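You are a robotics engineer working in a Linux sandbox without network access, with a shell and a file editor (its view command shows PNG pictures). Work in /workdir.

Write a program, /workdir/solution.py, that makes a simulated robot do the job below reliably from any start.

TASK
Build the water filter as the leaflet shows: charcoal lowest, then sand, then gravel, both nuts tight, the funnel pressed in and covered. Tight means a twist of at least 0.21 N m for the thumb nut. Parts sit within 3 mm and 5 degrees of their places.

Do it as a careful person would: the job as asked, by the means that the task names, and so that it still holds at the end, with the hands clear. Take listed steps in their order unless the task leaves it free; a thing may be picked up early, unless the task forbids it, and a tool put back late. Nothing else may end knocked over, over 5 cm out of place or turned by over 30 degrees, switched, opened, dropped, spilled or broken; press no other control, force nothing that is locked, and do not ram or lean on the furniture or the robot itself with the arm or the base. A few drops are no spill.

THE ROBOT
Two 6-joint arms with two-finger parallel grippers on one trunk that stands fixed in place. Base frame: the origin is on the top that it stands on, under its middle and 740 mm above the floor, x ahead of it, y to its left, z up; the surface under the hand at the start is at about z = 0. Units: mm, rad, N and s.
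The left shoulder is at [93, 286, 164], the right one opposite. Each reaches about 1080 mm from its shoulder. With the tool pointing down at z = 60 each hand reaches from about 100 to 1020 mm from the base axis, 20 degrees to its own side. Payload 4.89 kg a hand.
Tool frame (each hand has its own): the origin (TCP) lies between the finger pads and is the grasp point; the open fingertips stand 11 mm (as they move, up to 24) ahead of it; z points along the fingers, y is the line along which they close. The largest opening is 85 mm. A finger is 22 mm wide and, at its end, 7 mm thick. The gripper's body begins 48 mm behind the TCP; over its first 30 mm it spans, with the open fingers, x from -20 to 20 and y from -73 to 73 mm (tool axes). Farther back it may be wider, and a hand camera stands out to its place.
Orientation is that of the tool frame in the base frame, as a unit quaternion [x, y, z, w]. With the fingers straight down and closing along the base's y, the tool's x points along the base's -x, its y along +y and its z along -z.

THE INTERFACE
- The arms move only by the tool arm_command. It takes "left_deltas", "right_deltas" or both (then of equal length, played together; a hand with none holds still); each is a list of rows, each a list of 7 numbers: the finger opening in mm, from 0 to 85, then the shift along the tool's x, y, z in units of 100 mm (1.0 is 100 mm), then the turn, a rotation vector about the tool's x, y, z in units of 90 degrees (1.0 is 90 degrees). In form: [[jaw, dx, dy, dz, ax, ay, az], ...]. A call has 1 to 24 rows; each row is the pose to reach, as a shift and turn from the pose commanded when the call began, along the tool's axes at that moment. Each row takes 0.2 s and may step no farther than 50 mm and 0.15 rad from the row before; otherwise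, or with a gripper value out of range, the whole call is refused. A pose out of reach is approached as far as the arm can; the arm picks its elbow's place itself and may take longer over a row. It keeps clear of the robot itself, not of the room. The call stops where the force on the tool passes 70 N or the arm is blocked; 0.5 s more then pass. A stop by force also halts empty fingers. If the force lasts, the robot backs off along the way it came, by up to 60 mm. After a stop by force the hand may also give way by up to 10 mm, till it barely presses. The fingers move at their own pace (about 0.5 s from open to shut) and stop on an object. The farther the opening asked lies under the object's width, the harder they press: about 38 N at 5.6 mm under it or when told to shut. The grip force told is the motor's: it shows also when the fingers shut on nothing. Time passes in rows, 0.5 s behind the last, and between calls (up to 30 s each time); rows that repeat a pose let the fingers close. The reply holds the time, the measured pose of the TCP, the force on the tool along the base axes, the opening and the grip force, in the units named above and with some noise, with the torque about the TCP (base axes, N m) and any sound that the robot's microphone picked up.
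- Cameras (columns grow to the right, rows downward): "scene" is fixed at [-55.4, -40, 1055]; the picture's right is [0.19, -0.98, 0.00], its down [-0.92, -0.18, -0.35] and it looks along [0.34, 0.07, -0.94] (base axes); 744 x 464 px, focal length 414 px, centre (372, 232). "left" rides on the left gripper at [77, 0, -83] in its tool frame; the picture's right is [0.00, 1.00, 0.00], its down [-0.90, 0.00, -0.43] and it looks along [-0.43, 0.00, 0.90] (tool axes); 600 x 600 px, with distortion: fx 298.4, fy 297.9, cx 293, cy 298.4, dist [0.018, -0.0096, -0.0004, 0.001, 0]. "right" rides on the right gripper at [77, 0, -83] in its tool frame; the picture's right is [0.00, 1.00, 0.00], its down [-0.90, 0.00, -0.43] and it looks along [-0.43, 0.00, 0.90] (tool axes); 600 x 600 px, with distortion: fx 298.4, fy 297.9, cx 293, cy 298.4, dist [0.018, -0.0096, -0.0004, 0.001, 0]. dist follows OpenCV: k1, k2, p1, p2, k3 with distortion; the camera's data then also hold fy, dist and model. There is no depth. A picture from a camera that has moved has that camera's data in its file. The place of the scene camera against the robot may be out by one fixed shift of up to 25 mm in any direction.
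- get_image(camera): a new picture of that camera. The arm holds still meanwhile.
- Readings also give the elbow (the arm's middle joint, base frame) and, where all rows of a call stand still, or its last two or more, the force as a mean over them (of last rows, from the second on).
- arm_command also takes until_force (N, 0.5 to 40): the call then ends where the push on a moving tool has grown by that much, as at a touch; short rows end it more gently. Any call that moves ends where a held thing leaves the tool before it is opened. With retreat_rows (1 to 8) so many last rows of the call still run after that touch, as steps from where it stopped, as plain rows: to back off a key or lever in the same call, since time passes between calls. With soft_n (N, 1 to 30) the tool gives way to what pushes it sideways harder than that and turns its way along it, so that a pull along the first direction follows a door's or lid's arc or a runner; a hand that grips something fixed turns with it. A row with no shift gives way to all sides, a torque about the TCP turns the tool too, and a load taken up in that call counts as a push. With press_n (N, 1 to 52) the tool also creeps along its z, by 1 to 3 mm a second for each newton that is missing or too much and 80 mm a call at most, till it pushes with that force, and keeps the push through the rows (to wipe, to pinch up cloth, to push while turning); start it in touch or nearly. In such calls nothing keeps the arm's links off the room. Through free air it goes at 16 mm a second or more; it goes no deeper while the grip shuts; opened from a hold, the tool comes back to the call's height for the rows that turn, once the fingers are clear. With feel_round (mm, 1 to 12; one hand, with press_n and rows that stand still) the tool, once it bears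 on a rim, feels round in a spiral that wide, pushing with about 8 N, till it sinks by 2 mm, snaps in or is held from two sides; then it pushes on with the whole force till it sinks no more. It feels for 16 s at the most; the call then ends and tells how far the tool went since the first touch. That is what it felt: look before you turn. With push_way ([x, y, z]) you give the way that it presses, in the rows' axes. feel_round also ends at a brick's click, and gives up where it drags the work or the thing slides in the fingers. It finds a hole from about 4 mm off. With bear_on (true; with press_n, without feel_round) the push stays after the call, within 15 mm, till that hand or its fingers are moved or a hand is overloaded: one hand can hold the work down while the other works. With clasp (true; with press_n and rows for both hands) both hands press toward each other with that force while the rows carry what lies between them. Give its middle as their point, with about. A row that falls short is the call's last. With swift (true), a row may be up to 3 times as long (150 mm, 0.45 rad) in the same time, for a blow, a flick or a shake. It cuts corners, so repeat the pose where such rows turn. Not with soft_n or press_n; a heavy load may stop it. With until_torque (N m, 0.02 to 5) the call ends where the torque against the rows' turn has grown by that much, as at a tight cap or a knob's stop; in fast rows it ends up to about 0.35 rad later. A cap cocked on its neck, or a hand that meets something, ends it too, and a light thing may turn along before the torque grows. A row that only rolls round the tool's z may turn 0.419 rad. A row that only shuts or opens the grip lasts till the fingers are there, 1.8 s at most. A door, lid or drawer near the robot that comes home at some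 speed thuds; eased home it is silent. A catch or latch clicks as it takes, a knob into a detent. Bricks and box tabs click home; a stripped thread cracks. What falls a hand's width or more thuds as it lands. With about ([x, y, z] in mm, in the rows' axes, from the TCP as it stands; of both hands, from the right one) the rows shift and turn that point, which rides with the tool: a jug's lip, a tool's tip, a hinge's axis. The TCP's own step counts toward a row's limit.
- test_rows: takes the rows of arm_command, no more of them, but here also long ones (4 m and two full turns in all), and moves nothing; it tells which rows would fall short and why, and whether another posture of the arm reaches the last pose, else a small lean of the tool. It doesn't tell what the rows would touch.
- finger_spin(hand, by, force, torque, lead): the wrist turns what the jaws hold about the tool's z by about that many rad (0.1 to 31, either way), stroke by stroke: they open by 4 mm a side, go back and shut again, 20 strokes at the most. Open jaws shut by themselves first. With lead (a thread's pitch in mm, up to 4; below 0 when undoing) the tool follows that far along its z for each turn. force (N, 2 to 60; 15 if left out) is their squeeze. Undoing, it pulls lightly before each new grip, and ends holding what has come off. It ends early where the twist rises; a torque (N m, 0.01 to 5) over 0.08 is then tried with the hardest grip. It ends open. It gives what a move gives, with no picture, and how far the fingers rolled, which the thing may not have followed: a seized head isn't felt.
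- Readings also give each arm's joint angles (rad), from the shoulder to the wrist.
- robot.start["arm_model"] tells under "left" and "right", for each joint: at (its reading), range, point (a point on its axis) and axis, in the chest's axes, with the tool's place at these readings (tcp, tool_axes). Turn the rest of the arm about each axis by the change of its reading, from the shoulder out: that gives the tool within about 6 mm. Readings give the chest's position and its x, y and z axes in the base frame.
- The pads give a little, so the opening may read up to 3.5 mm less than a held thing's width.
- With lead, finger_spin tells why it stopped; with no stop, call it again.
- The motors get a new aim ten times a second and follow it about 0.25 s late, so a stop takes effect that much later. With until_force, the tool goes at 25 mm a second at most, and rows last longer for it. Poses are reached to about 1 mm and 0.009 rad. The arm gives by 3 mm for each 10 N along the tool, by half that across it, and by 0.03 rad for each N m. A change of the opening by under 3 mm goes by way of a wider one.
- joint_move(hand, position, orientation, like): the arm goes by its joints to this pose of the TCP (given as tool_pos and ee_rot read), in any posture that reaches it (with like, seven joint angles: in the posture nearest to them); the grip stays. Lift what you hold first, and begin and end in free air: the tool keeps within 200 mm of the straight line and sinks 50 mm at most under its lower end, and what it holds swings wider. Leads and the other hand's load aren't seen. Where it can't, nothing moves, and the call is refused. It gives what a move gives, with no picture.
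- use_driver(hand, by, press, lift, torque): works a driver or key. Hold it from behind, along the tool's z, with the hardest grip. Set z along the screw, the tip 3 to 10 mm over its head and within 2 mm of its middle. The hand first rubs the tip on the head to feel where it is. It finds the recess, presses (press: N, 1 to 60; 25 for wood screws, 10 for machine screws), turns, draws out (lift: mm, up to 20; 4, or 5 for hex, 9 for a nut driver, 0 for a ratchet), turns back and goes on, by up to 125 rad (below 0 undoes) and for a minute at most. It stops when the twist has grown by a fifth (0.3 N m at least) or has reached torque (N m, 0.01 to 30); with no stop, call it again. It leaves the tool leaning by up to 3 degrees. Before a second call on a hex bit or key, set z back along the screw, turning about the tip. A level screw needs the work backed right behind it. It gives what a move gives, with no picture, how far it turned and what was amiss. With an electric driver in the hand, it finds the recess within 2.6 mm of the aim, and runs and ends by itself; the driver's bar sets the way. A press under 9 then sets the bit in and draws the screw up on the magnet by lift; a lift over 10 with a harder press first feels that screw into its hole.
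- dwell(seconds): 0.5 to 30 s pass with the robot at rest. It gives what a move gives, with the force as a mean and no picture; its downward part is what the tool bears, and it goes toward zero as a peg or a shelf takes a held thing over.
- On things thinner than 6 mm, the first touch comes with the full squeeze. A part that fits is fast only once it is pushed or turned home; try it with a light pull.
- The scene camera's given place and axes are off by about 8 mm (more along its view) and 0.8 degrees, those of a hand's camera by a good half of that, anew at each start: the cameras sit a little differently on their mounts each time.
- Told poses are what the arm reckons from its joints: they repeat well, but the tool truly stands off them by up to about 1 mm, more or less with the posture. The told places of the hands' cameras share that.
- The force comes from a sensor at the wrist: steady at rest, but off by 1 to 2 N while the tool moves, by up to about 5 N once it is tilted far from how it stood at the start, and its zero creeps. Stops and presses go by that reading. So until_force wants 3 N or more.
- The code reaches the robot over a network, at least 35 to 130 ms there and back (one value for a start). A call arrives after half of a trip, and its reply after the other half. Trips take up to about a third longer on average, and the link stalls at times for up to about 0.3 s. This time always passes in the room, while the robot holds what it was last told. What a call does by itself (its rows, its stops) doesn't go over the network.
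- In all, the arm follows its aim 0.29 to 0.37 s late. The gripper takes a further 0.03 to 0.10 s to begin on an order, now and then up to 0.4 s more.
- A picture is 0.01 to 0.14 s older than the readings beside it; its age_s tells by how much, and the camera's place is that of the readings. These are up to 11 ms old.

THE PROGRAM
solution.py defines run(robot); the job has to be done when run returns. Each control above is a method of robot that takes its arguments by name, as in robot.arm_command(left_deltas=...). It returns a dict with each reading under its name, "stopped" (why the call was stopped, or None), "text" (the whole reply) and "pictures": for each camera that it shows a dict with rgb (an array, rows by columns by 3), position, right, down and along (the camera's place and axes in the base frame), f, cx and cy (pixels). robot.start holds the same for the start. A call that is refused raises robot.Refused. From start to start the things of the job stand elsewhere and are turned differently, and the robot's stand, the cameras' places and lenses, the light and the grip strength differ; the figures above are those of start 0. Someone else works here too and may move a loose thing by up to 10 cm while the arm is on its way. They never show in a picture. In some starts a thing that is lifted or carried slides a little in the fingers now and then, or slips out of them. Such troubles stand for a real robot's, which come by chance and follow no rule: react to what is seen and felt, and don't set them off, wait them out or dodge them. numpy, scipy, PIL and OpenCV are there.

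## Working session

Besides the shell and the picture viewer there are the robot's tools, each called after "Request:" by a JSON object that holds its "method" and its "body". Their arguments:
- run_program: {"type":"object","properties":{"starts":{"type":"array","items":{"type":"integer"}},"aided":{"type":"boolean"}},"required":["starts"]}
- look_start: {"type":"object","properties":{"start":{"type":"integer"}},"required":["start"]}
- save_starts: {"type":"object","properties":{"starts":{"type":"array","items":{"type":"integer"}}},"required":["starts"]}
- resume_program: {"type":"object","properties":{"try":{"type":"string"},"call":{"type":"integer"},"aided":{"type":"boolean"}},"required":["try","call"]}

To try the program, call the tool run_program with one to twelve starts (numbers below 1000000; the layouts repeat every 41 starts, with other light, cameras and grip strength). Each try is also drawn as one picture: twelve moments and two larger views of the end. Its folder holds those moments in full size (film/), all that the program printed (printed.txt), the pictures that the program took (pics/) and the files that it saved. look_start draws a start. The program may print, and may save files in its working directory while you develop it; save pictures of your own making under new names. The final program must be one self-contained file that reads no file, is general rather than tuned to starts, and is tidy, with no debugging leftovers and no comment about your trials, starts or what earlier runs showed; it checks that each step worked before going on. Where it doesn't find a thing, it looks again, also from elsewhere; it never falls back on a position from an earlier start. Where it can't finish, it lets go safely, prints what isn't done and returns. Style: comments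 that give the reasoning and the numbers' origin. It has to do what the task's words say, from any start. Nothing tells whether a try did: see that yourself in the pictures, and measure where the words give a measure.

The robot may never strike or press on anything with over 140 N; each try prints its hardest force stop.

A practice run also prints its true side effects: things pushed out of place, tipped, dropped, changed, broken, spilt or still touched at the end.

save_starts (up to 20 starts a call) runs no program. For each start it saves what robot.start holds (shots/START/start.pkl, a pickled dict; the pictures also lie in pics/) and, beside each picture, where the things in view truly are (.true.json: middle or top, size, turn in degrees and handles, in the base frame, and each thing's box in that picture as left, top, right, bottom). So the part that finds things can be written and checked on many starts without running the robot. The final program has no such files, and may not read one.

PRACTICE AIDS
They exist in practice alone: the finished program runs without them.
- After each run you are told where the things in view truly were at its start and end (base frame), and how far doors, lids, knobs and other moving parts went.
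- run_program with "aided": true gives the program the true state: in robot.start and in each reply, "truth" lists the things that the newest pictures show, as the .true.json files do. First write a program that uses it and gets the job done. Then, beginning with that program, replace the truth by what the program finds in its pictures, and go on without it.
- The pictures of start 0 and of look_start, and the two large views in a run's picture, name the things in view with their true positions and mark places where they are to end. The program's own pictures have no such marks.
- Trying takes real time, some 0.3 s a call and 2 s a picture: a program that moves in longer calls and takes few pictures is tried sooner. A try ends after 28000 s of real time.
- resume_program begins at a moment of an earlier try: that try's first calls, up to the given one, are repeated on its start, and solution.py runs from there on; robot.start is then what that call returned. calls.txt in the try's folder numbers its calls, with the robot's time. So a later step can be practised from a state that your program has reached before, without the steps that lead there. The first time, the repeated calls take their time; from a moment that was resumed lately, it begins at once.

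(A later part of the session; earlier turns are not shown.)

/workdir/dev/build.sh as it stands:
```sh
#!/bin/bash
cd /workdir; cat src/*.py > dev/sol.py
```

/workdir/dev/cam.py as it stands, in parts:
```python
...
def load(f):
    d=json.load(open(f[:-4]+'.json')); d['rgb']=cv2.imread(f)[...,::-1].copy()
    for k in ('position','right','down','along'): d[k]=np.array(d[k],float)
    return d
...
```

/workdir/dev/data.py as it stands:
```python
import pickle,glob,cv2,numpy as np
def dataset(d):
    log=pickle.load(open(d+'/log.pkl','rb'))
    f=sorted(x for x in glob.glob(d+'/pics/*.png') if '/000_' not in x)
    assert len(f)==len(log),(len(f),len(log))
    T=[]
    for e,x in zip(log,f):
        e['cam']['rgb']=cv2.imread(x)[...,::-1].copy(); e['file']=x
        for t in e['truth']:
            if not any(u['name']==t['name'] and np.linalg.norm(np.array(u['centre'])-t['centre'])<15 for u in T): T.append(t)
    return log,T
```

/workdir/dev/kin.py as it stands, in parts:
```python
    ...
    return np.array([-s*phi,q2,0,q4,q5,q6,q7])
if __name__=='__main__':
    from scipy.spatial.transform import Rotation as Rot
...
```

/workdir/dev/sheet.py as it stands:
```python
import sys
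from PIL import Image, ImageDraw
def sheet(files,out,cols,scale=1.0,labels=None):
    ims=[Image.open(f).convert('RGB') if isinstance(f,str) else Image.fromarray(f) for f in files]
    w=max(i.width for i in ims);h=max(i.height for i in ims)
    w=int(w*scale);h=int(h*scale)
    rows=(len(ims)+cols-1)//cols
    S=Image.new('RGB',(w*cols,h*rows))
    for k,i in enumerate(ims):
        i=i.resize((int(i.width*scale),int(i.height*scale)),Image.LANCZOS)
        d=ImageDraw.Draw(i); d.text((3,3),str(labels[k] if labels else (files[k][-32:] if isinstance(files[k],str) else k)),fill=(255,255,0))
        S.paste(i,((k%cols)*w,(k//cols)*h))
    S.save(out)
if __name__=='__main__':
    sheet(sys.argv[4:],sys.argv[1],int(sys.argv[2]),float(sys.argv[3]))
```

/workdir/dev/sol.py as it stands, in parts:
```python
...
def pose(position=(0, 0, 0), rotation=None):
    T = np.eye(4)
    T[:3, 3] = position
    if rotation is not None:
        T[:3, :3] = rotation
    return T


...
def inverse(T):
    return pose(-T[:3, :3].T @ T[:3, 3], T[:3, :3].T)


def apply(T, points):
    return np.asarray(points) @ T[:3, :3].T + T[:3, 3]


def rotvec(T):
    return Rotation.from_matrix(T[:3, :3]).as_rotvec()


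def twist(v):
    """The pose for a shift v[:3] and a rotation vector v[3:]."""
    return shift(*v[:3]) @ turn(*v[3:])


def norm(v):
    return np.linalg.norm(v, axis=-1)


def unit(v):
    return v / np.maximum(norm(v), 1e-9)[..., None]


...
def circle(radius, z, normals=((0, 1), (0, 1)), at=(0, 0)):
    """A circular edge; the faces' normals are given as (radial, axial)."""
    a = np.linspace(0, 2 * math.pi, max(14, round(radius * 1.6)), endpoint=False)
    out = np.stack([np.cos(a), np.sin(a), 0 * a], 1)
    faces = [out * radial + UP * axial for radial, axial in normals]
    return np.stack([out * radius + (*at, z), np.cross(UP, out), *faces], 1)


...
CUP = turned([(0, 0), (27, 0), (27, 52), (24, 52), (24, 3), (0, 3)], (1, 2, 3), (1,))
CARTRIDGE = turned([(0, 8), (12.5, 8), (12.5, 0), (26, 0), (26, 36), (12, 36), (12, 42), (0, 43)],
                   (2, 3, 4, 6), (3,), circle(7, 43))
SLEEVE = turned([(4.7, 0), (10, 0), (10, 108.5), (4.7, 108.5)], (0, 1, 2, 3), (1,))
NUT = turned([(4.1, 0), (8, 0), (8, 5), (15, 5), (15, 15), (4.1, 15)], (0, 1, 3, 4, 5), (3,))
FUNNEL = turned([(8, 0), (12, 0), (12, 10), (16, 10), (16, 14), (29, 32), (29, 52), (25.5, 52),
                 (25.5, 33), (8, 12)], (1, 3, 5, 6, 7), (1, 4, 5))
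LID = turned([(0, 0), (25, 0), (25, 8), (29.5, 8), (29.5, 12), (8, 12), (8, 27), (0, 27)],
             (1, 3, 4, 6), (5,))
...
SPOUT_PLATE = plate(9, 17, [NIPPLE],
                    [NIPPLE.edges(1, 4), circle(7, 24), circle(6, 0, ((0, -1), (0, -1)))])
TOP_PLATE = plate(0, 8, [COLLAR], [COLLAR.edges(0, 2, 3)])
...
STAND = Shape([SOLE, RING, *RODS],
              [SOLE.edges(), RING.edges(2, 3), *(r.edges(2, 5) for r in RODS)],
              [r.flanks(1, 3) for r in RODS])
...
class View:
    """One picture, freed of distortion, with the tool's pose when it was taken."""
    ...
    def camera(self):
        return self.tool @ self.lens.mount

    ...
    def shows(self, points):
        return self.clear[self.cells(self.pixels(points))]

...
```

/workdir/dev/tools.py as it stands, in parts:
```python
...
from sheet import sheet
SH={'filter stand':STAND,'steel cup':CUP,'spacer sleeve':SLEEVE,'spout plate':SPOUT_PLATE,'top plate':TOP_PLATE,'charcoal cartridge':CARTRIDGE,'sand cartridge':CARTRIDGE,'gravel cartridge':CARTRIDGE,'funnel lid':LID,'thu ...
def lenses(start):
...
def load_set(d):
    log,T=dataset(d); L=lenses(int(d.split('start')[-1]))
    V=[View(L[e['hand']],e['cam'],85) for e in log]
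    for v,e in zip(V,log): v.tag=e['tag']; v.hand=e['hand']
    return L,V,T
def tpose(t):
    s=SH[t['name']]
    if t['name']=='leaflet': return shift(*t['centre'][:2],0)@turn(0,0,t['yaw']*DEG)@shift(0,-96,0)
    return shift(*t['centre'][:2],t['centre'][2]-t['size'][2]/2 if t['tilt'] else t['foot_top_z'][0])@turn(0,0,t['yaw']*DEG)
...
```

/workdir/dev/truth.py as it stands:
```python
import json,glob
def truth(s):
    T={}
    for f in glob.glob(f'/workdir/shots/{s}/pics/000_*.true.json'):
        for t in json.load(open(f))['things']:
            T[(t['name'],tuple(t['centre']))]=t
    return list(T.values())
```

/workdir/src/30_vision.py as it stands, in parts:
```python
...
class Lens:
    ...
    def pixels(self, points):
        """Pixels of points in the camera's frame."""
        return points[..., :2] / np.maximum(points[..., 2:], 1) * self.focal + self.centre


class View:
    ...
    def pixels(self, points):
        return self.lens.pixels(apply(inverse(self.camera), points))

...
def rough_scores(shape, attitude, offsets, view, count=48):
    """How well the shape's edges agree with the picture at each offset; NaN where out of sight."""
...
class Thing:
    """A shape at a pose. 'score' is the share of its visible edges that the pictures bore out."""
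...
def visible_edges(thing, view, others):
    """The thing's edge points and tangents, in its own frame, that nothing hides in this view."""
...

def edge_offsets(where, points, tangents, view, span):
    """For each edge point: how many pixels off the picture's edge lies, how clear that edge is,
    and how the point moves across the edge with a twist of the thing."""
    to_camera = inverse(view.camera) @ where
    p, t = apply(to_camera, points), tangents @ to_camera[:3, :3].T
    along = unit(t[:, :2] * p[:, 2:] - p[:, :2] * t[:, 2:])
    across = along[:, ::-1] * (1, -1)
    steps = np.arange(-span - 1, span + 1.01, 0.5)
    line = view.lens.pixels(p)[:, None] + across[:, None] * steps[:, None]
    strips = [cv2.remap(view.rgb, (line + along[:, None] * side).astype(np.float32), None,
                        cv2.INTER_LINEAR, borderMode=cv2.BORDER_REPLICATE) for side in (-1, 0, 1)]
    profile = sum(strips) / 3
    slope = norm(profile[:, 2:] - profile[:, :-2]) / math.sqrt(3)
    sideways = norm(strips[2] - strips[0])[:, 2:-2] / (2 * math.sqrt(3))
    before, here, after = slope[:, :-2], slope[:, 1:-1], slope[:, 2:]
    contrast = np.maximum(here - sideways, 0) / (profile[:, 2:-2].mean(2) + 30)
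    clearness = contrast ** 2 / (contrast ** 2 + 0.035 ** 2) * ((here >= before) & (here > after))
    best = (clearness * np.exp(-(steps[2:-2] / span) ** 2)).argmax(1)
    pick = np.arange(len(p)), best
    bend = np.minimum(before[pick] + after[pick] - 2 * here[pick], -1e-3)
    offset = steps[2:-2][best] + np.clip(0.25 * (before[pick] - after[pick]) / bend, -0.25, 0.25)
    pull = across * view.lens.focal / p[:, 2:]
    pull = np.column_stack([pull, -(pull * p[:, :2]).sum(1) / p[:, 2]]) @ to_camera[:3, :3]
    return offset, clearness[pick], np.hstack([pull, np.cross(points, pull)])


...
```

View /workdir/view/a.png

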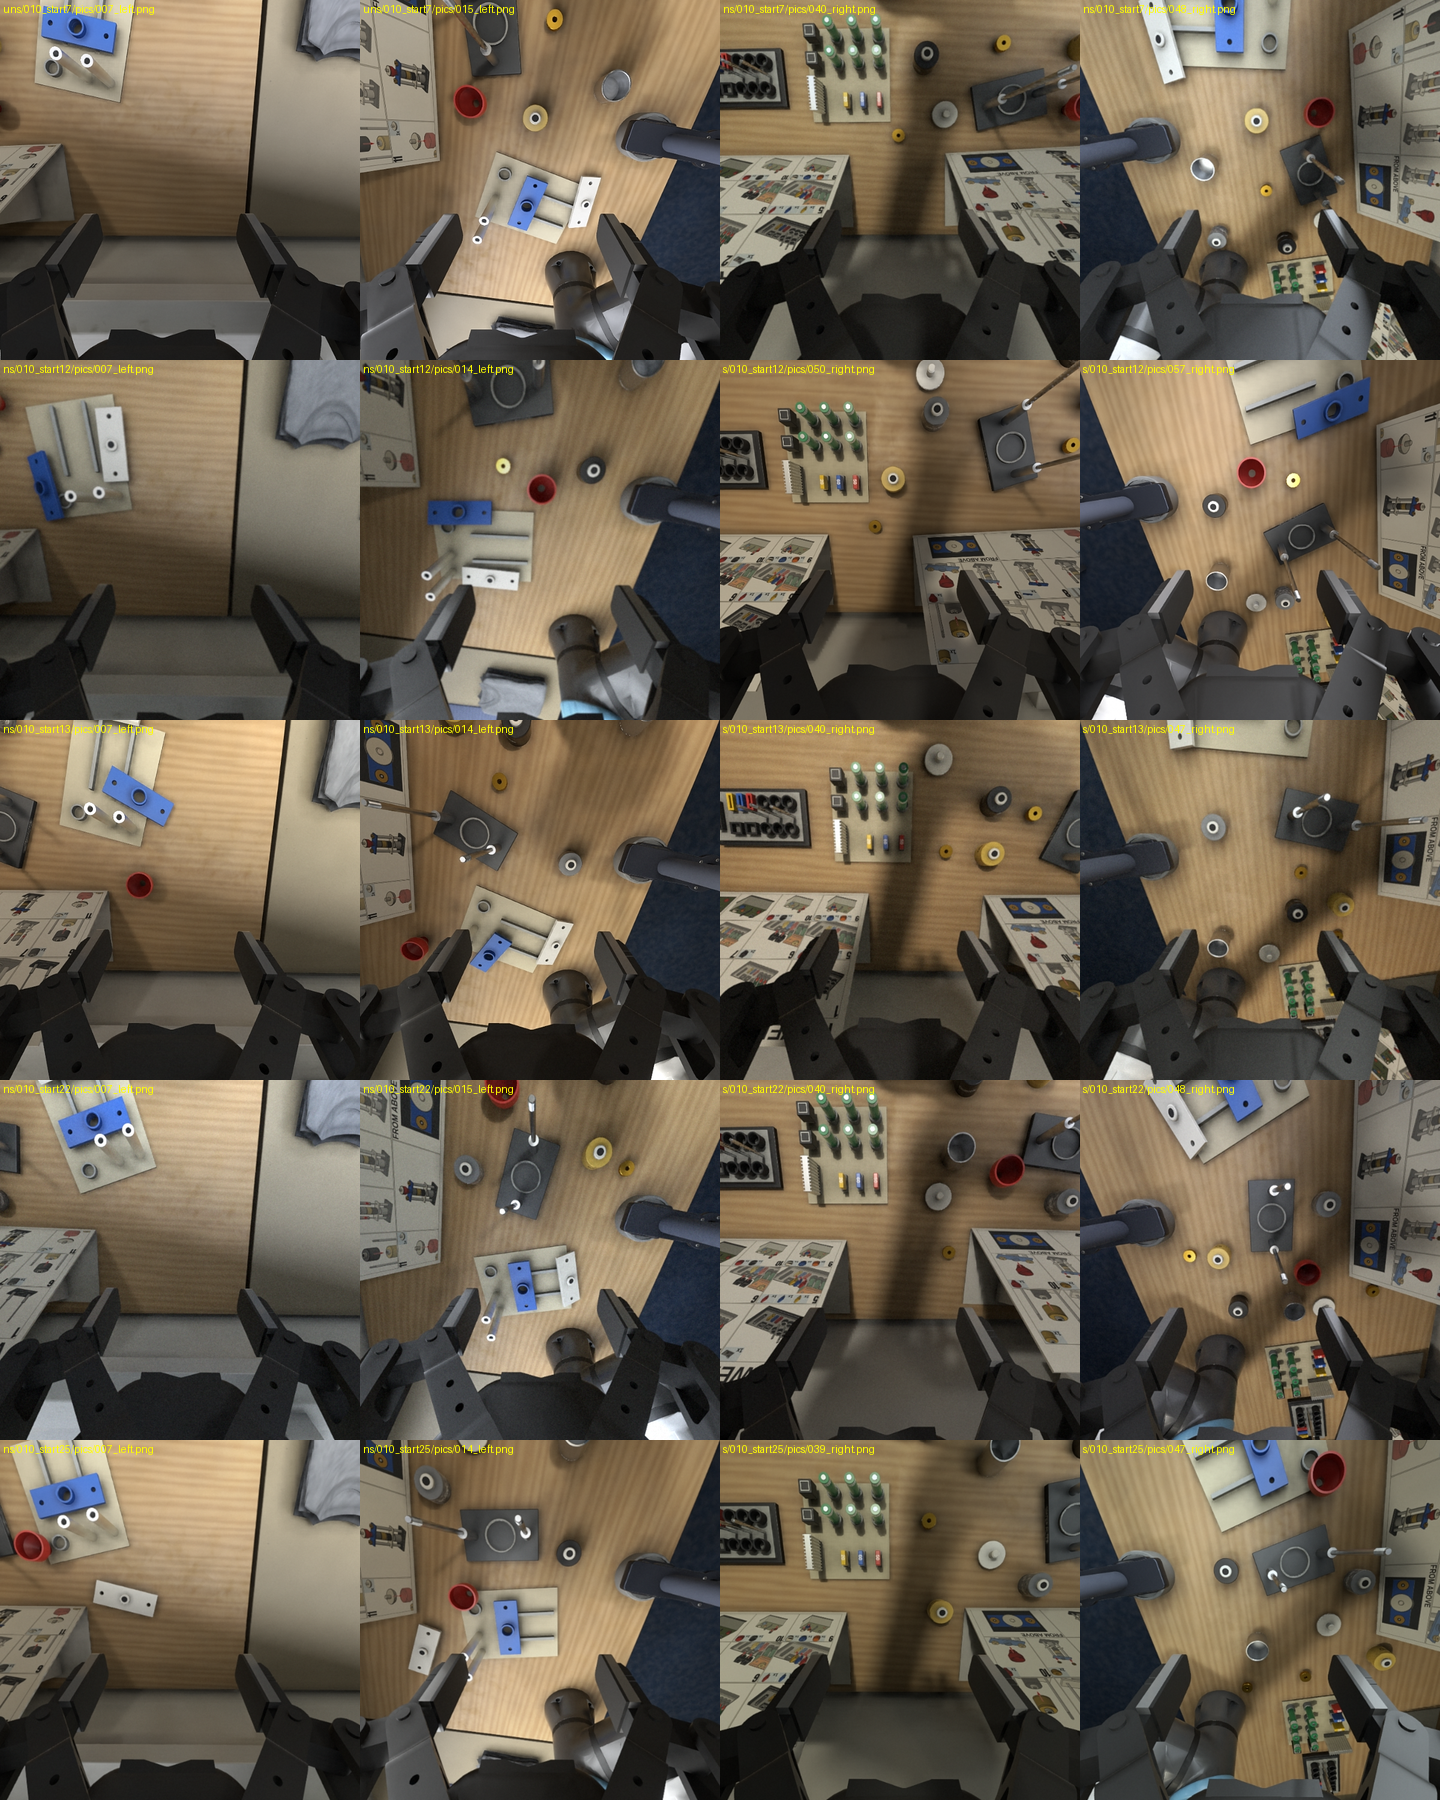

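```bash
cd /workdir && python - <<'EOF'
import re
s=open('src/30_vision.py').read()
a=s.index('def edge_offsets')
s=s[:a]+'''def match_edges(where, points, tangents, view, span):
    """For each edge point: the direction across the edge in the picture, how many pixels that way
    the picture's edge lies, and how clear it is."""
    to_camera = inverse(view.camera) @ where
    p, t = apply(to_camera, points), tangents @ to_camera[:3, :3].T
    along = unit(t[:, :2] * p[:, 2:] - p[:, :2] * t[:, 2:])
    across = along[:, ::-1] * (1, -1)
    steps = np.arange(-span - 1, span + 1.01, 0.5)
    line = view.lens.pixels(p)[:, None] + across[:, None] * steps[:, None]
    strips = [cv2.remap(view.rgb, (line + along[:, None] * side).astype(np.float32), None,
                        cv2.INTER_LINEAR, borderMode=cv2.BORDER_REPLICATE) for side in (-1, 0, 1)]
    profile = sum(strips) / 3
    slope = norm(profile[:, 2:] - profile[:, :-2]) / math.sqrt(3)
    sideways = norm(strips[2] - strips[0])[:, 2:-2] / (2 * math.sqrt(3))
    before, here, after = slope[:, :-2], slope[:, 1:-1], slope[:, 2:]
    contrast = np.maximum(here - sideways, 0) / (profile[:, 2:-2].mean(2) + 30)
    clearness = contrast ** 2 / (contrast ** 2 + 0.035 ** 2) * ((here >= before) & (here > after))
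    best = (clearness * np.exp(-(steps[2:-2] / span) ** 2)).argmax(1)
    pick = np.arange(len(p)), best
    bend = np.minimum(before[pick] + after[pick] - 2 * here[pick], -1e-3)
    offset = steps[2:-2][best] + np.clip(0.25 * (before[pick] - after[pick]) / bend, -0.25, 0.25)
    return across, offset, clearness[pick]


def edge_motion(where, points, across, view):
    """How many pixels each point moves across its edge with a twist of the thing."""
    to_camera = inverse(view.camera) @ where
    p = apply(to_camera, points)
    pull = across * view.lens.focal / p[:, 2:]
    pull = np.column_stack([pull, -(pull * p[:, :2]).sum(1) / p[:, 2]]) @ to_camera[:3, :3]
    return np.hstack([pull, np.cross(points, pull)])


def fit(thing, views, slack, others=(), spans=(4, 3, 2, 1.5)):
    """The thing moved onto the pictures' edges. slack is how far it may plausibly be off, as a
    twist in its own frame; spans are the widths of the search, in pixels, round by round."""
    where = thing.pose
    stiffness = 1 / (np.square(slack) + 1e-10)
    agreement = []
    for span in spans:
        moved = Thing(thing.shape, where)
        edges = [(view, *visible_edges(moved, view, others)) for view in views]
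        edges = [e for e in edges if len(e[1]) >= 12]
        for _ in range(3):
            drift = inverse(thing.pose) @ where
            H, g = np.diag(stiffness), -stiffness * np.append(drift[:3, 3], rotvec(drift))
            agreement = []
            for view, points, tangents in edges:
                across, offset, clearness = match_edges(where, points, tangents, view, span)
                J = edge_motion(where, points, across, view)
                weight = 2 * clearness / (1 + (offset / (0.4 * span)) ** 2)
                H, g = H + J.T @ (J * weight[:, None]), g + J.T @ (weight * offset)
                agreement.append(np.mean(clearness * np.exp(-(offset / 1.2) ** 2)))
            where = where @ twist(np.linalg.solve(H, g))
    # An arm or an unknown thing may hide it in some views, so the worst third does not count.
    best = sorted(agreement)[len(agreement) // 3:]
    return Thing(thing.shape, where, float(np.mean(best)) if best else 0.0)


def square(radius, step):
    """Level offsets that cover a square."""
    line = np.arange(-radius, radius + step / 2, step)
    return np.stack(np.meshgrid(line, line, [0.0], indexing='ij'), -1).reshape(-1, 3)


def calibrate(things, views):
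    """Moves each camera's mount, and the things along the table, till all views agree."""
    lenses = list({view.lens: None for view in views})
    sightings = []
    for (k, thing), view in itertools.product(enumerate(things), views):
        # The given mounts are off by about 5 mm and half a degree: up to 12 mm on the table.
        offsets = square(12, 2)
        scores = rough_scores(thing.shape, thing.pose, offsets, view)
        if np.isnan(scores).any():
            continue
        guess = Thing(thing.shape, pose(offsets[scores.argmax()]) @ thing.pose)
        seen = fit(guess, [view], (3, 3, 1, 0, 0, 0.03 * (thing.shape is STAND)), spans=(2, 1.5))
        if seen.score > 0.35:
            points, tangents = visible_edges(seen, view, ())
            across, offset, clearness = match_edges(seen.pose, points, tangents, view, 1.5)
            aim = (view.pixels(apply(seen.pose, points)) * across).sum(1) + offset
            sightings.append((k, view, points, across, aim, np.sqrt(clearness)))

    def unpack(x):
        moves, slides = x[:6 * len(lenses)].reshape(-1, 6), x[6 * len(lenses):].reshape(-1, 3)
        for lens, move in zip(lenses, moves):
            lens.mount = lens.told @ twist(move * (1, 1, 1, 0.002, 0.002, 0.002))
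        return [t.pose @ twist((x, y, 0, 0, 0, a / 100)) for t, (x, y, a) in zip(things, slides)]

    def errors(x):
        poses = unpack(x)
        return np.concatenate([x / 5] + [
            weight * ((view.pixels(apply(poses[k], points)) * across).sum(1) - aim)
            for k, view, points, across, aim, weight in sightings])

    x = least_squares(errors, np.zeros(6 * len(lenses) + 3 * len(things)), loss='soft_l1', f_scale=0.5,
                      max_nfev=25).x
    x = least_squares(errors, x, loss='cauchy', f_scale=0.5, max_nfev=15).x
    for thing, where in zip(things, unpack(x)):
        thing.pose = where
    return x, errors(x), sightings


'''
open('src/30_vision.py','w').write(s)
EOF
cat > dev/t2.py <<'EOF'
from tools import *
np.set_printoptions(precision=2,suppress=True,linewidth=200)
for d in sys.argv[1:]:
    L,V,T=load_set(d)
    use=[t for t in T if SH.get(t['name']) in (STAND,CUP,CARTRIDGE,LID,NUT) and t['tilt']==0]
    for tags in (('survey',),None):
        for l in L.values(): l.mount=l.told.copy()
        th=[Thing(SH[t['name']],tpose(t)) for t in use]
        t0=time.time()
        x,e,S=calibrate(th,[v for v in V if tags is None or v.tag in tags])
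        print(d,tags,round(time.time()-t0,1),'s',len(S),'sightings; med err',np.median(np.abs(e)).round(2)); print('  ',x[:6],x[6:12])
        D=np.array([a.pose[:2,3]-t['centre'][:2] for a,t in zip(th,use)]); print('   off truth mean',D.mean(0),'sd',D.std(0))
EOF
bash dev/build.sh; python dev/t2.py runs/010_start{0,22,12}; python - <<'EOF'
import sys; sys.path.insert(0,'dev')
from truth import truth
from collections import Counter
C=Counter()
for s in range(40):
    for t in truth(s):
        if t['name'] in('filter stand','steel cup','spacer sleeve','charcoal cartridge','sand cartridge','gravel cartridge','funnel lid','thumb nut','funnel'): C[t['name'],t['tilt'],t['foot_top_z'][0]]+=1
for k in sorted(C): print(k,C[k])
EOF
```

```text
runs/010_start0 ('survey',) 6.9 s 48 sightings; med err 0.63
   [-3.31 -1.17  5.81 -0.39  0.87  1.29] [ 6.57 -0.33  0.63  0.57 -1.82 -0.13]
   off truth mean [-0.98 -0.37] sd [0.32 0.26]
runs/010_start0 None 10.8 s 81 sightings; med err 0.71
   [-2.78  2.54  7.01  3.58  0.39  1.15] [ 6.35 -0.04  0.48  0.83 -1.69  0.23]
   off truth mean [-0.98 -0.09] sd [0.33 0.22]
runs/010_start22 ('survey',) 6.3 s 48 sightings; med err 0.55
   [ -2.24   1.95 -10.13   1.19  -0.29  -0.86] [ 3.84 -8.53  2.16  1.84 -0.12  0.18]
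   off truth mean [-0.43  0.79] sd [0.3  0.45]
runs/010_start22 None 8.5 s 80 sightings; med err 0.61
   [ -1.39   1.38 -10.06   0.81  -1.16  -1.76] [ 3.91 -8.24  2.12  2.04 -0.18 -0.01]
   off truth mean [-0.26  0.67] sd [0.35 0.47]
runs/010_start12 ('survey',) 3.5 s 37 sightings; med err 0.62
   [-3.52 -4.44  5.95  2.31 -3.11  0.11] [ 1.67  1.89 -3.39  3.63 -3.44  0.78]
   off truth mean [-0.73  0.93] sd [0.27 0.39]
runs/010_start12 None 6.3 s 66 sightings; med err 0.62
   [-4.1  -5.2   5.75  1.21 -2.66  0.02] [ 1.49  2.3  -2.86  4.07 -3.23  0.87]
   off truth mean [-0.53  0.96] sd [0.43 0.48]
('charcoal cartridge', 0, 0.0) 40
('filter stand', 0, 0.0) 40
('funnel', 0, 0.0) 27
('funnel', 0, 5.0) 8
('funnel', 5, 3.0) 1
('funnel', 61, -26.0) 1
('funnel', 62, -20.0) 1
('funnel lid', 0, 0.0) 38
('gravel cartridge', 0, 0.0) 38
('sand cartridge', 0, 0.0) 40
('spacer sleeve', 0, 5.0) 80
('steel cup', 0, 0.0) 40
('thumb nut', 0, 0.0) 76
```

```bash
cd /workdir && cat > dev/hough.py <<'EOF'
from tools import *
import json,cam
np.set_printoptions(precision=2,suppress=True,linewidth=200)
def cached(d,redo=False):
    f='/tmp/cal_'+d.replace('/','_')+'.pkl'
    if 'runs/010' in d: L,V,T=load_set(d)
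    else:
        st=int(d.split('start')[-1]); L=lenses(st); V=[]
        from truth import truth
        T=truth(st)
        for x in sorted(glob.glob(d+'/pics/*.png')):
            h=x.split('_')[-1][:-4]
            if h in L and '/000_' not in x: v=View(L[h],cam.load(x),85); v.hand=h; v.tag=x; V.append(v)
    use=[t for t in T if SH.get(t['name']) in (STAND,CUP,CARTRIDGE,LID,NUT) and t['tilt']==0]
    if os.path.exists(f) and not redo:
        M,P=pickle.load(open(f,'rb'))
        for h in L: L[h].mount=M[h]
        th=[Thing(SH[t['name']],p) for t,p in zip(use,P)]
    else:
        th=[Thing(SH[t['name']],tpose(t)) for t in use]
        for k in range(2): x,e,S=calibrate(th,V)
        print(d,len(S),np.median(np.abs(e)).round(2),x[:12],np.mean([a.pose[:2,3]-t['centre'][:2] for a,t in zip(th,use)],0))
        pickle.dump(({h:L[h].mount for h in L},[t.pose for t in th]),open(f,'wb'))
    for a,t in zip(th,use): a.name=t['name']
    for t in T:
        if t not in use and t['name'] in SH and t['tilt']==0 and not(t['name']=='parts holder' and t['centre'][1]<0):
            a=Thing(SH[t['name']],tpose(t))
            rnd=a.shape in (SLEEVE,FUNNEL)
            a=fit(a,V,(2,2,0,0,0,0 if rnd else 0.02),spans=(2,1.5)); a.name=t['name']; th.append(a)
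    return L,V,th
def hough(items,rs,zs,at=(0,0),maxd=330):
    acc=np.zeros((len(zs),len(rs)));n=0
    a=np.linspace(0,2*np.pi,48,endpoint=False)
    for th,V in items:
      for v in V:
        if not v.shows(th.middle) or norm(v.camera[:3,3]-th.middle)>maxd: continue
        if not hasattr(v,'grad'):
            lv=np.log(v.rgb+20); v.grad=[cv2.Sobel(lv,-1,1,0,ksize=1)/2,cv2.Sobel(lv,-1,0,1,ksize=1)/2]
        P=np.stack(np.broadcast_arrays(at[0]+rs[None,:,None]*np.cos(a),at[1]+rs[None,:,None]*np.sin(a),zs[:,None,None]),-1)
        px=v.pixels(apply(th.pose,P)); t=unit(np.roll(px,1,2)-np.roll(px,-1,2))
        px=px.reshape(-1,48,2).astype(np.float32); t=t.reshape(-1,48,2)
        gx,gy=(cv2.remap(g,px,None,cv2.INTER_LINEAR) for g in v.grad)
        c=norm(gx*t[...,1:]-gy*t[...,:1]); s=norm(gx*t[...,:1]+gy*t[...,1:])
        c=np.maximum(c-2*s,0)
        acc+=np.sqrt(c).mean(1).reshape(acc.shape); n+=1
    return acc/max(n,1),n
def show(acc,rs,zs,title,sc=3):
    im=cv2.applyColorMap((255*(acc-acc.min())/np.ptp(acc)).astype(np.uint8),cv2.COLORMAP_TURBO)[::-1,:,::-1]
    im=cv2.resize(im,None,fx=sc,fy=sc,interpolation=cv2.INTER_NEAREST).copy()
    pk=np.argwhere((acc==ndimage.maximum_filter(acc,(13,7)))&(acc>acc.min()+0.3*np.ptp(acc)))
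    print(title,[(float(rs[j]),float(zs[i]),round(float(acc[i,j]),2)) for i,j in sorted(pk,key=lambda p:-acc[tuple(p)])[:9]])
    return im
if __name__=='__main__':
    sets=[cached(d,'redo' in sys.argv) for d in ['runs/005_start2']+[f'runs/010_start{s}' for s in (0,7,12,13,22,25)]]
    ims=[];lab=[]
    for nm,sh,R,Z,at in (('cart',CARTRIDGE,30,48,(0,0)),('cup',CUP,31,58,(0,0)),('lid',LID,33,32,(0,0)),('nut',NUT,19,20,(0,0)),('funnel',FUNNEL,33,58,(0,0)),('spout',SPOUT_PLATE,20,30,(0,0)),('top',TOP_PLATE,22,25,(0,0)),('stand',STAND,38,25,(0,0))):
        rs=np.arange(2,R,0.25);zs=np.arange(-3,Z,0.25)
        acc,n=hough([(t,V) for L,V,th in sets for t in th if t.shape is sh],rs,zs,at,400)
        ims.append(show(acc,rs,zs,f'{nm} {n}',2)); lab.append(nm)
    sheet(ims,'view/a.png',4,labels=lab)
EOF
python dev/hough.py
```

```text
runs/005_start2 50 0.53 [ 0.9  -1.24  3.62 -6.25 -2.19  1.27 -0.44  0.31 -2.81  0.73  8.05 -4.3 ] [-0.87 -0.6 ]
runs/010_start0 82 0.52 [-2.74  2.41  7.22  3.4   0.29  1.14  6.37 -0.02  0.64  0.89 -1.71  0.23] [-0.94 -0.08]
runs/010_start7 69 0.5 [  3.68   2.03   4.96   1.81   1.16   0.44  -0.48   1.18 -13.53   3.41  -4.53   2.74] [-1.15  0.74]
runs/010_start12 66 0.51 [-3.88 -5.23  5.88  1.27 -2.87 -0.05  1.72  2.32 -2.71  4.23 -3.48  0.83] [-0.54  1.01]
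runs/010_start13 74 0.48 [ 0.14  0.87 -4.72  1.32  4.9  -9.32 -1.5  -0.32 -8.63 -1.59  0.31 -6.46] [-0.17 -0.68]
runs/010_start22 79 0.59 [ -1.24   1.17 -10.14   0.54  -1.44  -1.91   3.7   -8.27   2.2    2.03   0.01  -0.12] [-0.22  0.62]
runs/010_start25 74 0.5 [ 1.26 -1.99 -1.27 -6.97  2.37 -3.54 -1.81  0.72  9.45 -1.39  0.37 -1.85] [ 0.32 -1.  ]
cart 50 [(6.5, 43.75, 0.71), (12.25, 42.0, 0.52), (25.75, 35.5, 0.36)]
cup 10 [(24.25, 51.0, 0.52), (27.0, 52.0, 0.5), (26.0, 48.25, 0.46), (26.0, -3.0, 0.19), (24.5, 3.75, 0.18)]
lid 19 [(29.5, 11.0, 0.58), (7.75, 26.0, 0.26)]
nut 34 [(4.0, 14.75, 0.64), (14.75, 14.5, 0.4)]
funnel 26 [(25.5, 52.25, 0.54), (27.75, 30.75, 0.23), (6.5, 5.5, 0.19), (25.0, 35.0, 0.19)]
spout 7 [(6.5, 24.5, 0.41), (11.0, 21.75, 0.23), (11.5, 16.5, 0.2), (7.75, 11.75, 0.16), (7.75, 14.5, 0.16)]
top 7 [(12.75, 18.75, 0.52), (11.5, 5.25, 0.32), (13.25, 0.0, 0.29)]
stand 61 [(32.0, 18.5, 0.53), (28.0, 17.75, 0.51), (30.75, 9.0, 0.42)]
```

View /workdir/view/a.png

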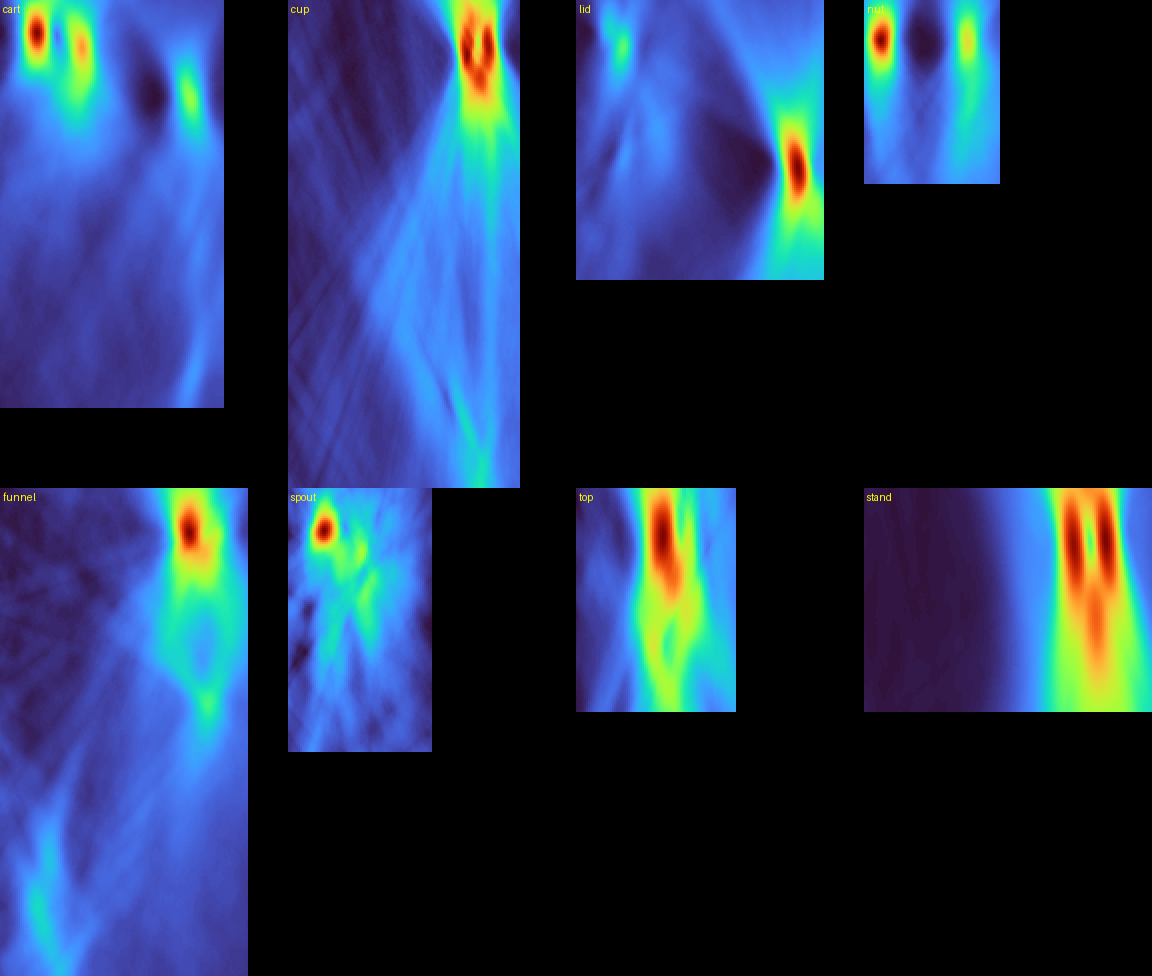

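```bash
cd /workdir && ls runs/007_start2/pics/*.png | wc -l; python dev/sheet.py view/a.png 6 0.5 $(ls runs/007_start2/pics/*.png | grep -v 000_); cat runs/007_start2/solution.py | sed -n 48,120p
```

```text
36
    def __init__(s,robot):
        s.robot=robot; s.last=robot.start
        s.L=Arm(s,'left'); s.R=Arm(s,'right')
def run(robot):
    W=World(robot); R=W.R; L=W.L
    T={}
    for t in robot.start['truth']: T.setdefault(t['name'],[]).append(t)
    S=np.array([380,0,400.])
    def viewer(A,sg,dist,dz=0,pitch=1.125):
        Rm=down(-sg*math.pi/2,pitch)
        cam=S+[0,sg*dist,dz]
        return cam-Rm@[77,0,-83],Rm
    def look_from(A,sg,dist,dz=0):
        p,Rm=viewer(A,sg,dist,dz); A.go(p,Rm); A.look()
    R.go([400,-200,400]); L.go([450,330,400])
    p,Rm=viewer(L,1,260); L.go(p,Rm); print(W.last['text'])
    R.go(S-[0,0,30]); L.look(); R.go(R=down(1.57)); L.look();R.go(jaw=52,hold=4); L.look(); R.go(jaw=24,hold=4); L.look(); R.go(R=down(-1.57)); L.look()
    R.go(R=down(0))
    def show(A,B,sg,t,z,open_,yaw,w):
        c=np.array(t['centre'])
        A.go([c[0],c[1],400]); A.go([c[0],c[1],z+110],down(yaw),open_); A.look()
        t=min([u for u in W.last['truth'] if u['name']==t['name']],key=lambda u:np.linalg.norm(u['centre']-c)); print(t['name'],c,t['centre']); c=np.array(t['centre'])
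        A.go([c[0],c[1],z+110]); A.go([c[0],c[1],z],step=20)
        r=A.go(jaw=max(w-8,0)); print(t['name'],A.width(),r[A.hand+'_grasp_force']); A.look()
        A.go([c[0],c[1],400])
        A.go(S+[0,0,15],down(0)); print(A.width(), robot.dwell(seconds=1)[A.hand+'_wrist_force'])
        A.go(R=down(sg*1.57))
        look_from(B,sg,170,-25); look_from(B,sg,150,-100); p,Rm=viewer(B,sg,260); B.go(p,Rm)
        A.go([c[0],c[1],400],down(yaw)); A.go([c[0],c[1],z+30]); A.go([c[0],c[1],z+0.5],step=10); A.go(jaw=open_); A.go([c[0],c[1],400])
    show(R,L,1,T['gravel cartridge'][0],48,75,0,52)
    show(R,L,1,T['funnel lid'][0],40,40,0,14)
    show(R,L,1,T['thumb nut'][0],31,50,0,30)
    R.go([450,-330,400],down(0)); L.go([450,330,400],down(0))
    p,Rm=viewer(R,-1,260); R.go(p,Rm)
    show(L,R,-1,T['funnel'][0],62,80,0,58)
    show(L,R,-1,T['spout plate'][0],26,80,math.radians(-44),54)
    show(L,R,-1,T['spacer sleeve'][0],100,45,0,20)
    show(L,R,-1,T['top plate'][0],23,80,math.radians(-70),54)
```

View /workdir/view/a.png

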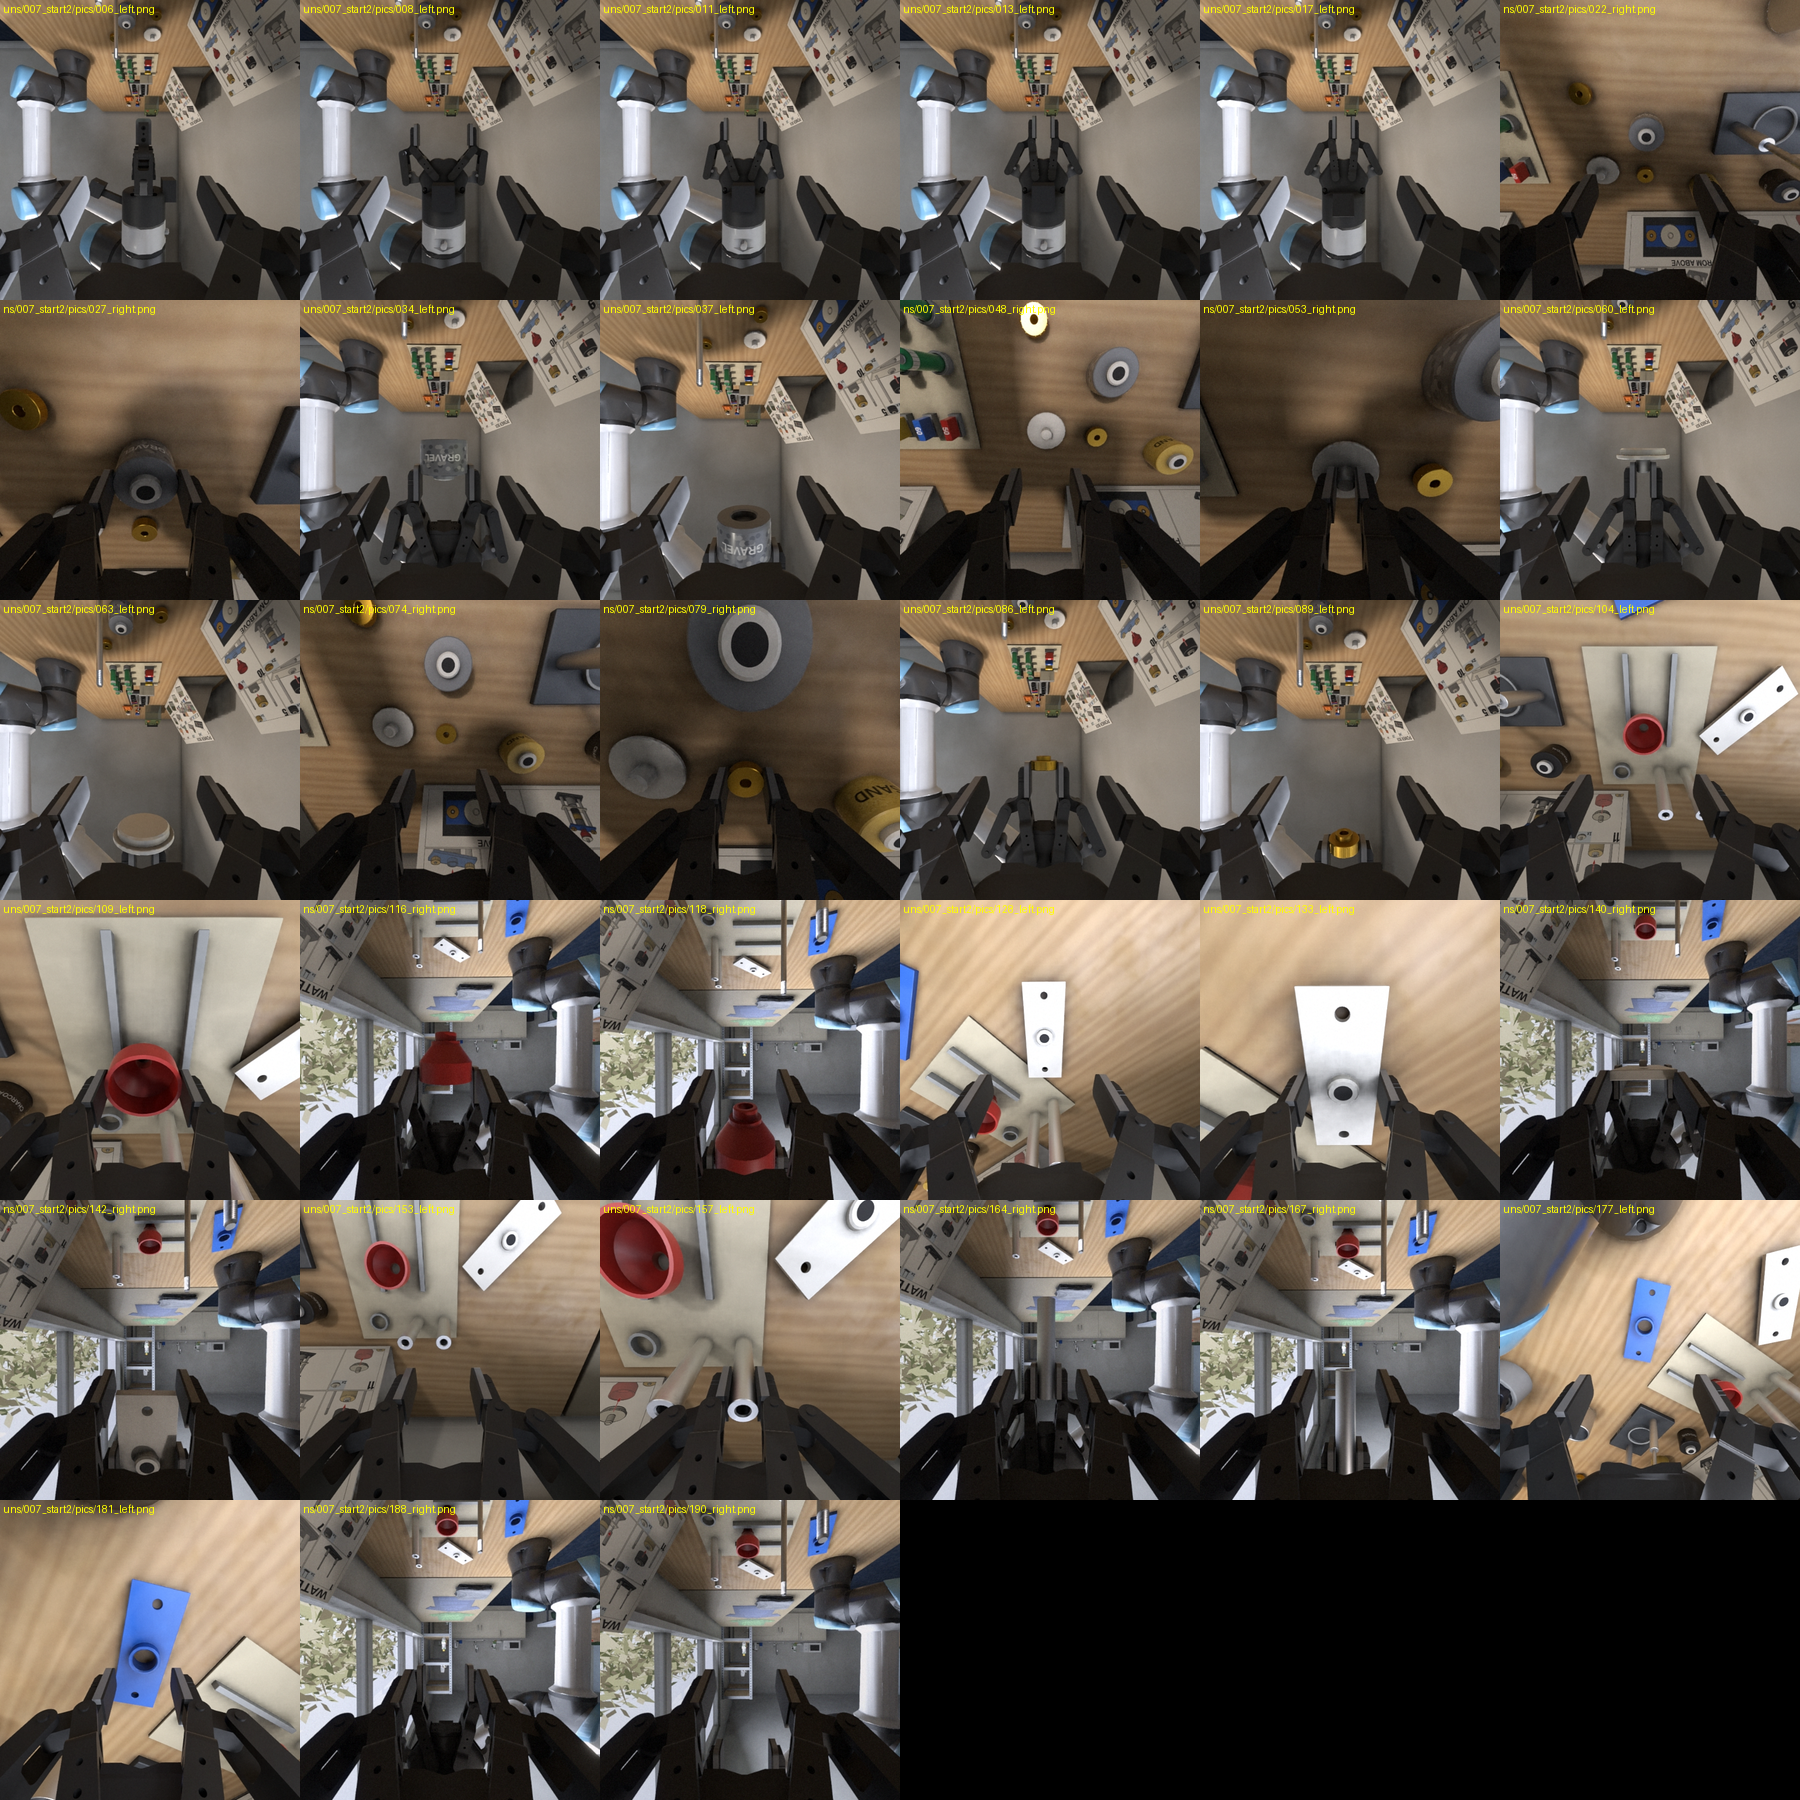

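```bash
cd /workdir && cat > dev/t3.py <<'EOF'
from hough import *
L,V,th=cached('runs/005_start2')
def side(f,h,zpick,sg,H=60,W=40,s=6,c=(380,0),z0=None,across=None):
    v=View(L[h],cam.load(f),85)
    foot=415-zpick if z0 is None else z0
    r=np.arange(-W,W,1/s); z=np.arange(H,-6,-1/s)
    e=v.camera[:3,3]; u=unit(np.array([-(e[1]-c[1]),e[0]-c[0],0]))
    P=np.array([*c,foot])+r[None,:,None]*u+z[:,None,None]*UP
    im=cv2.remap(v.rgb,v.pixels(P).astype(np.float32),None,cv2.INTER_CUBIC)
    im=(255*np.clip(im/np.percentile(im,99.5),0,1)**0.7).astype(np.uint8)
    for k in range(-W,W,5):
        for j in range(-5,H,5): cv2.circle(im,(int((k+W)*s),int((H-j)*s)),2 if (k==0 or j==0) else 1,(0,255,0) if k%10==0 and j%10==0 else (0,0,255),-1)
    print(f,'eye z rel',e[2]-foot,'dist',norm(e[:2]-c))
    return im
p='runs/007_start2/pics/'
ims=[side(p+'034_left.png','left',48,1),side(p+'060_left.png','left',40,1),side(p+'086_left.png','left',31,1),side(p+'116_right.png','right',57,-1),
side(p+'037_left.png','left',48,1),side(p+'063_left.png','left',40,1),side(p+'089_left.png','left',31,1),side(p+'118_right.png','right',57,-1)]
sheet(ims,'view/a.png',4)
EOF
python dev/t3.py
```

```text
runs/007_start2/pics/034_left.png eye z rel 8.113427799409862 dist 173.31048171106204
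runs/007_start2/pics/060_left.png eye z rel 0.11696851841207945 dist 173.20543047839098
runs/007_start2/pics/086_left.png eye z rel -8.58385468812412 dist 173.90785630788992
runs/007_start2/pics/116_right.png eye z rel 16.356914134763315 dist 166.884297914448
runs/007_start2/pics/037_left.png eye z rel -66.39179364070316 dist 153.1126549365182
runs/007_start2/pics/063_left.png eye z rel -74.38821892329491 dist 153.20982473442712
runs/007_start2/pics/089_left.png eye z rel -83.78804375892133 dist 153.513438358567
runs/007_start2/pics/118_right.png eye z rel -58.53917531656151 dist 146.08791773422044
```

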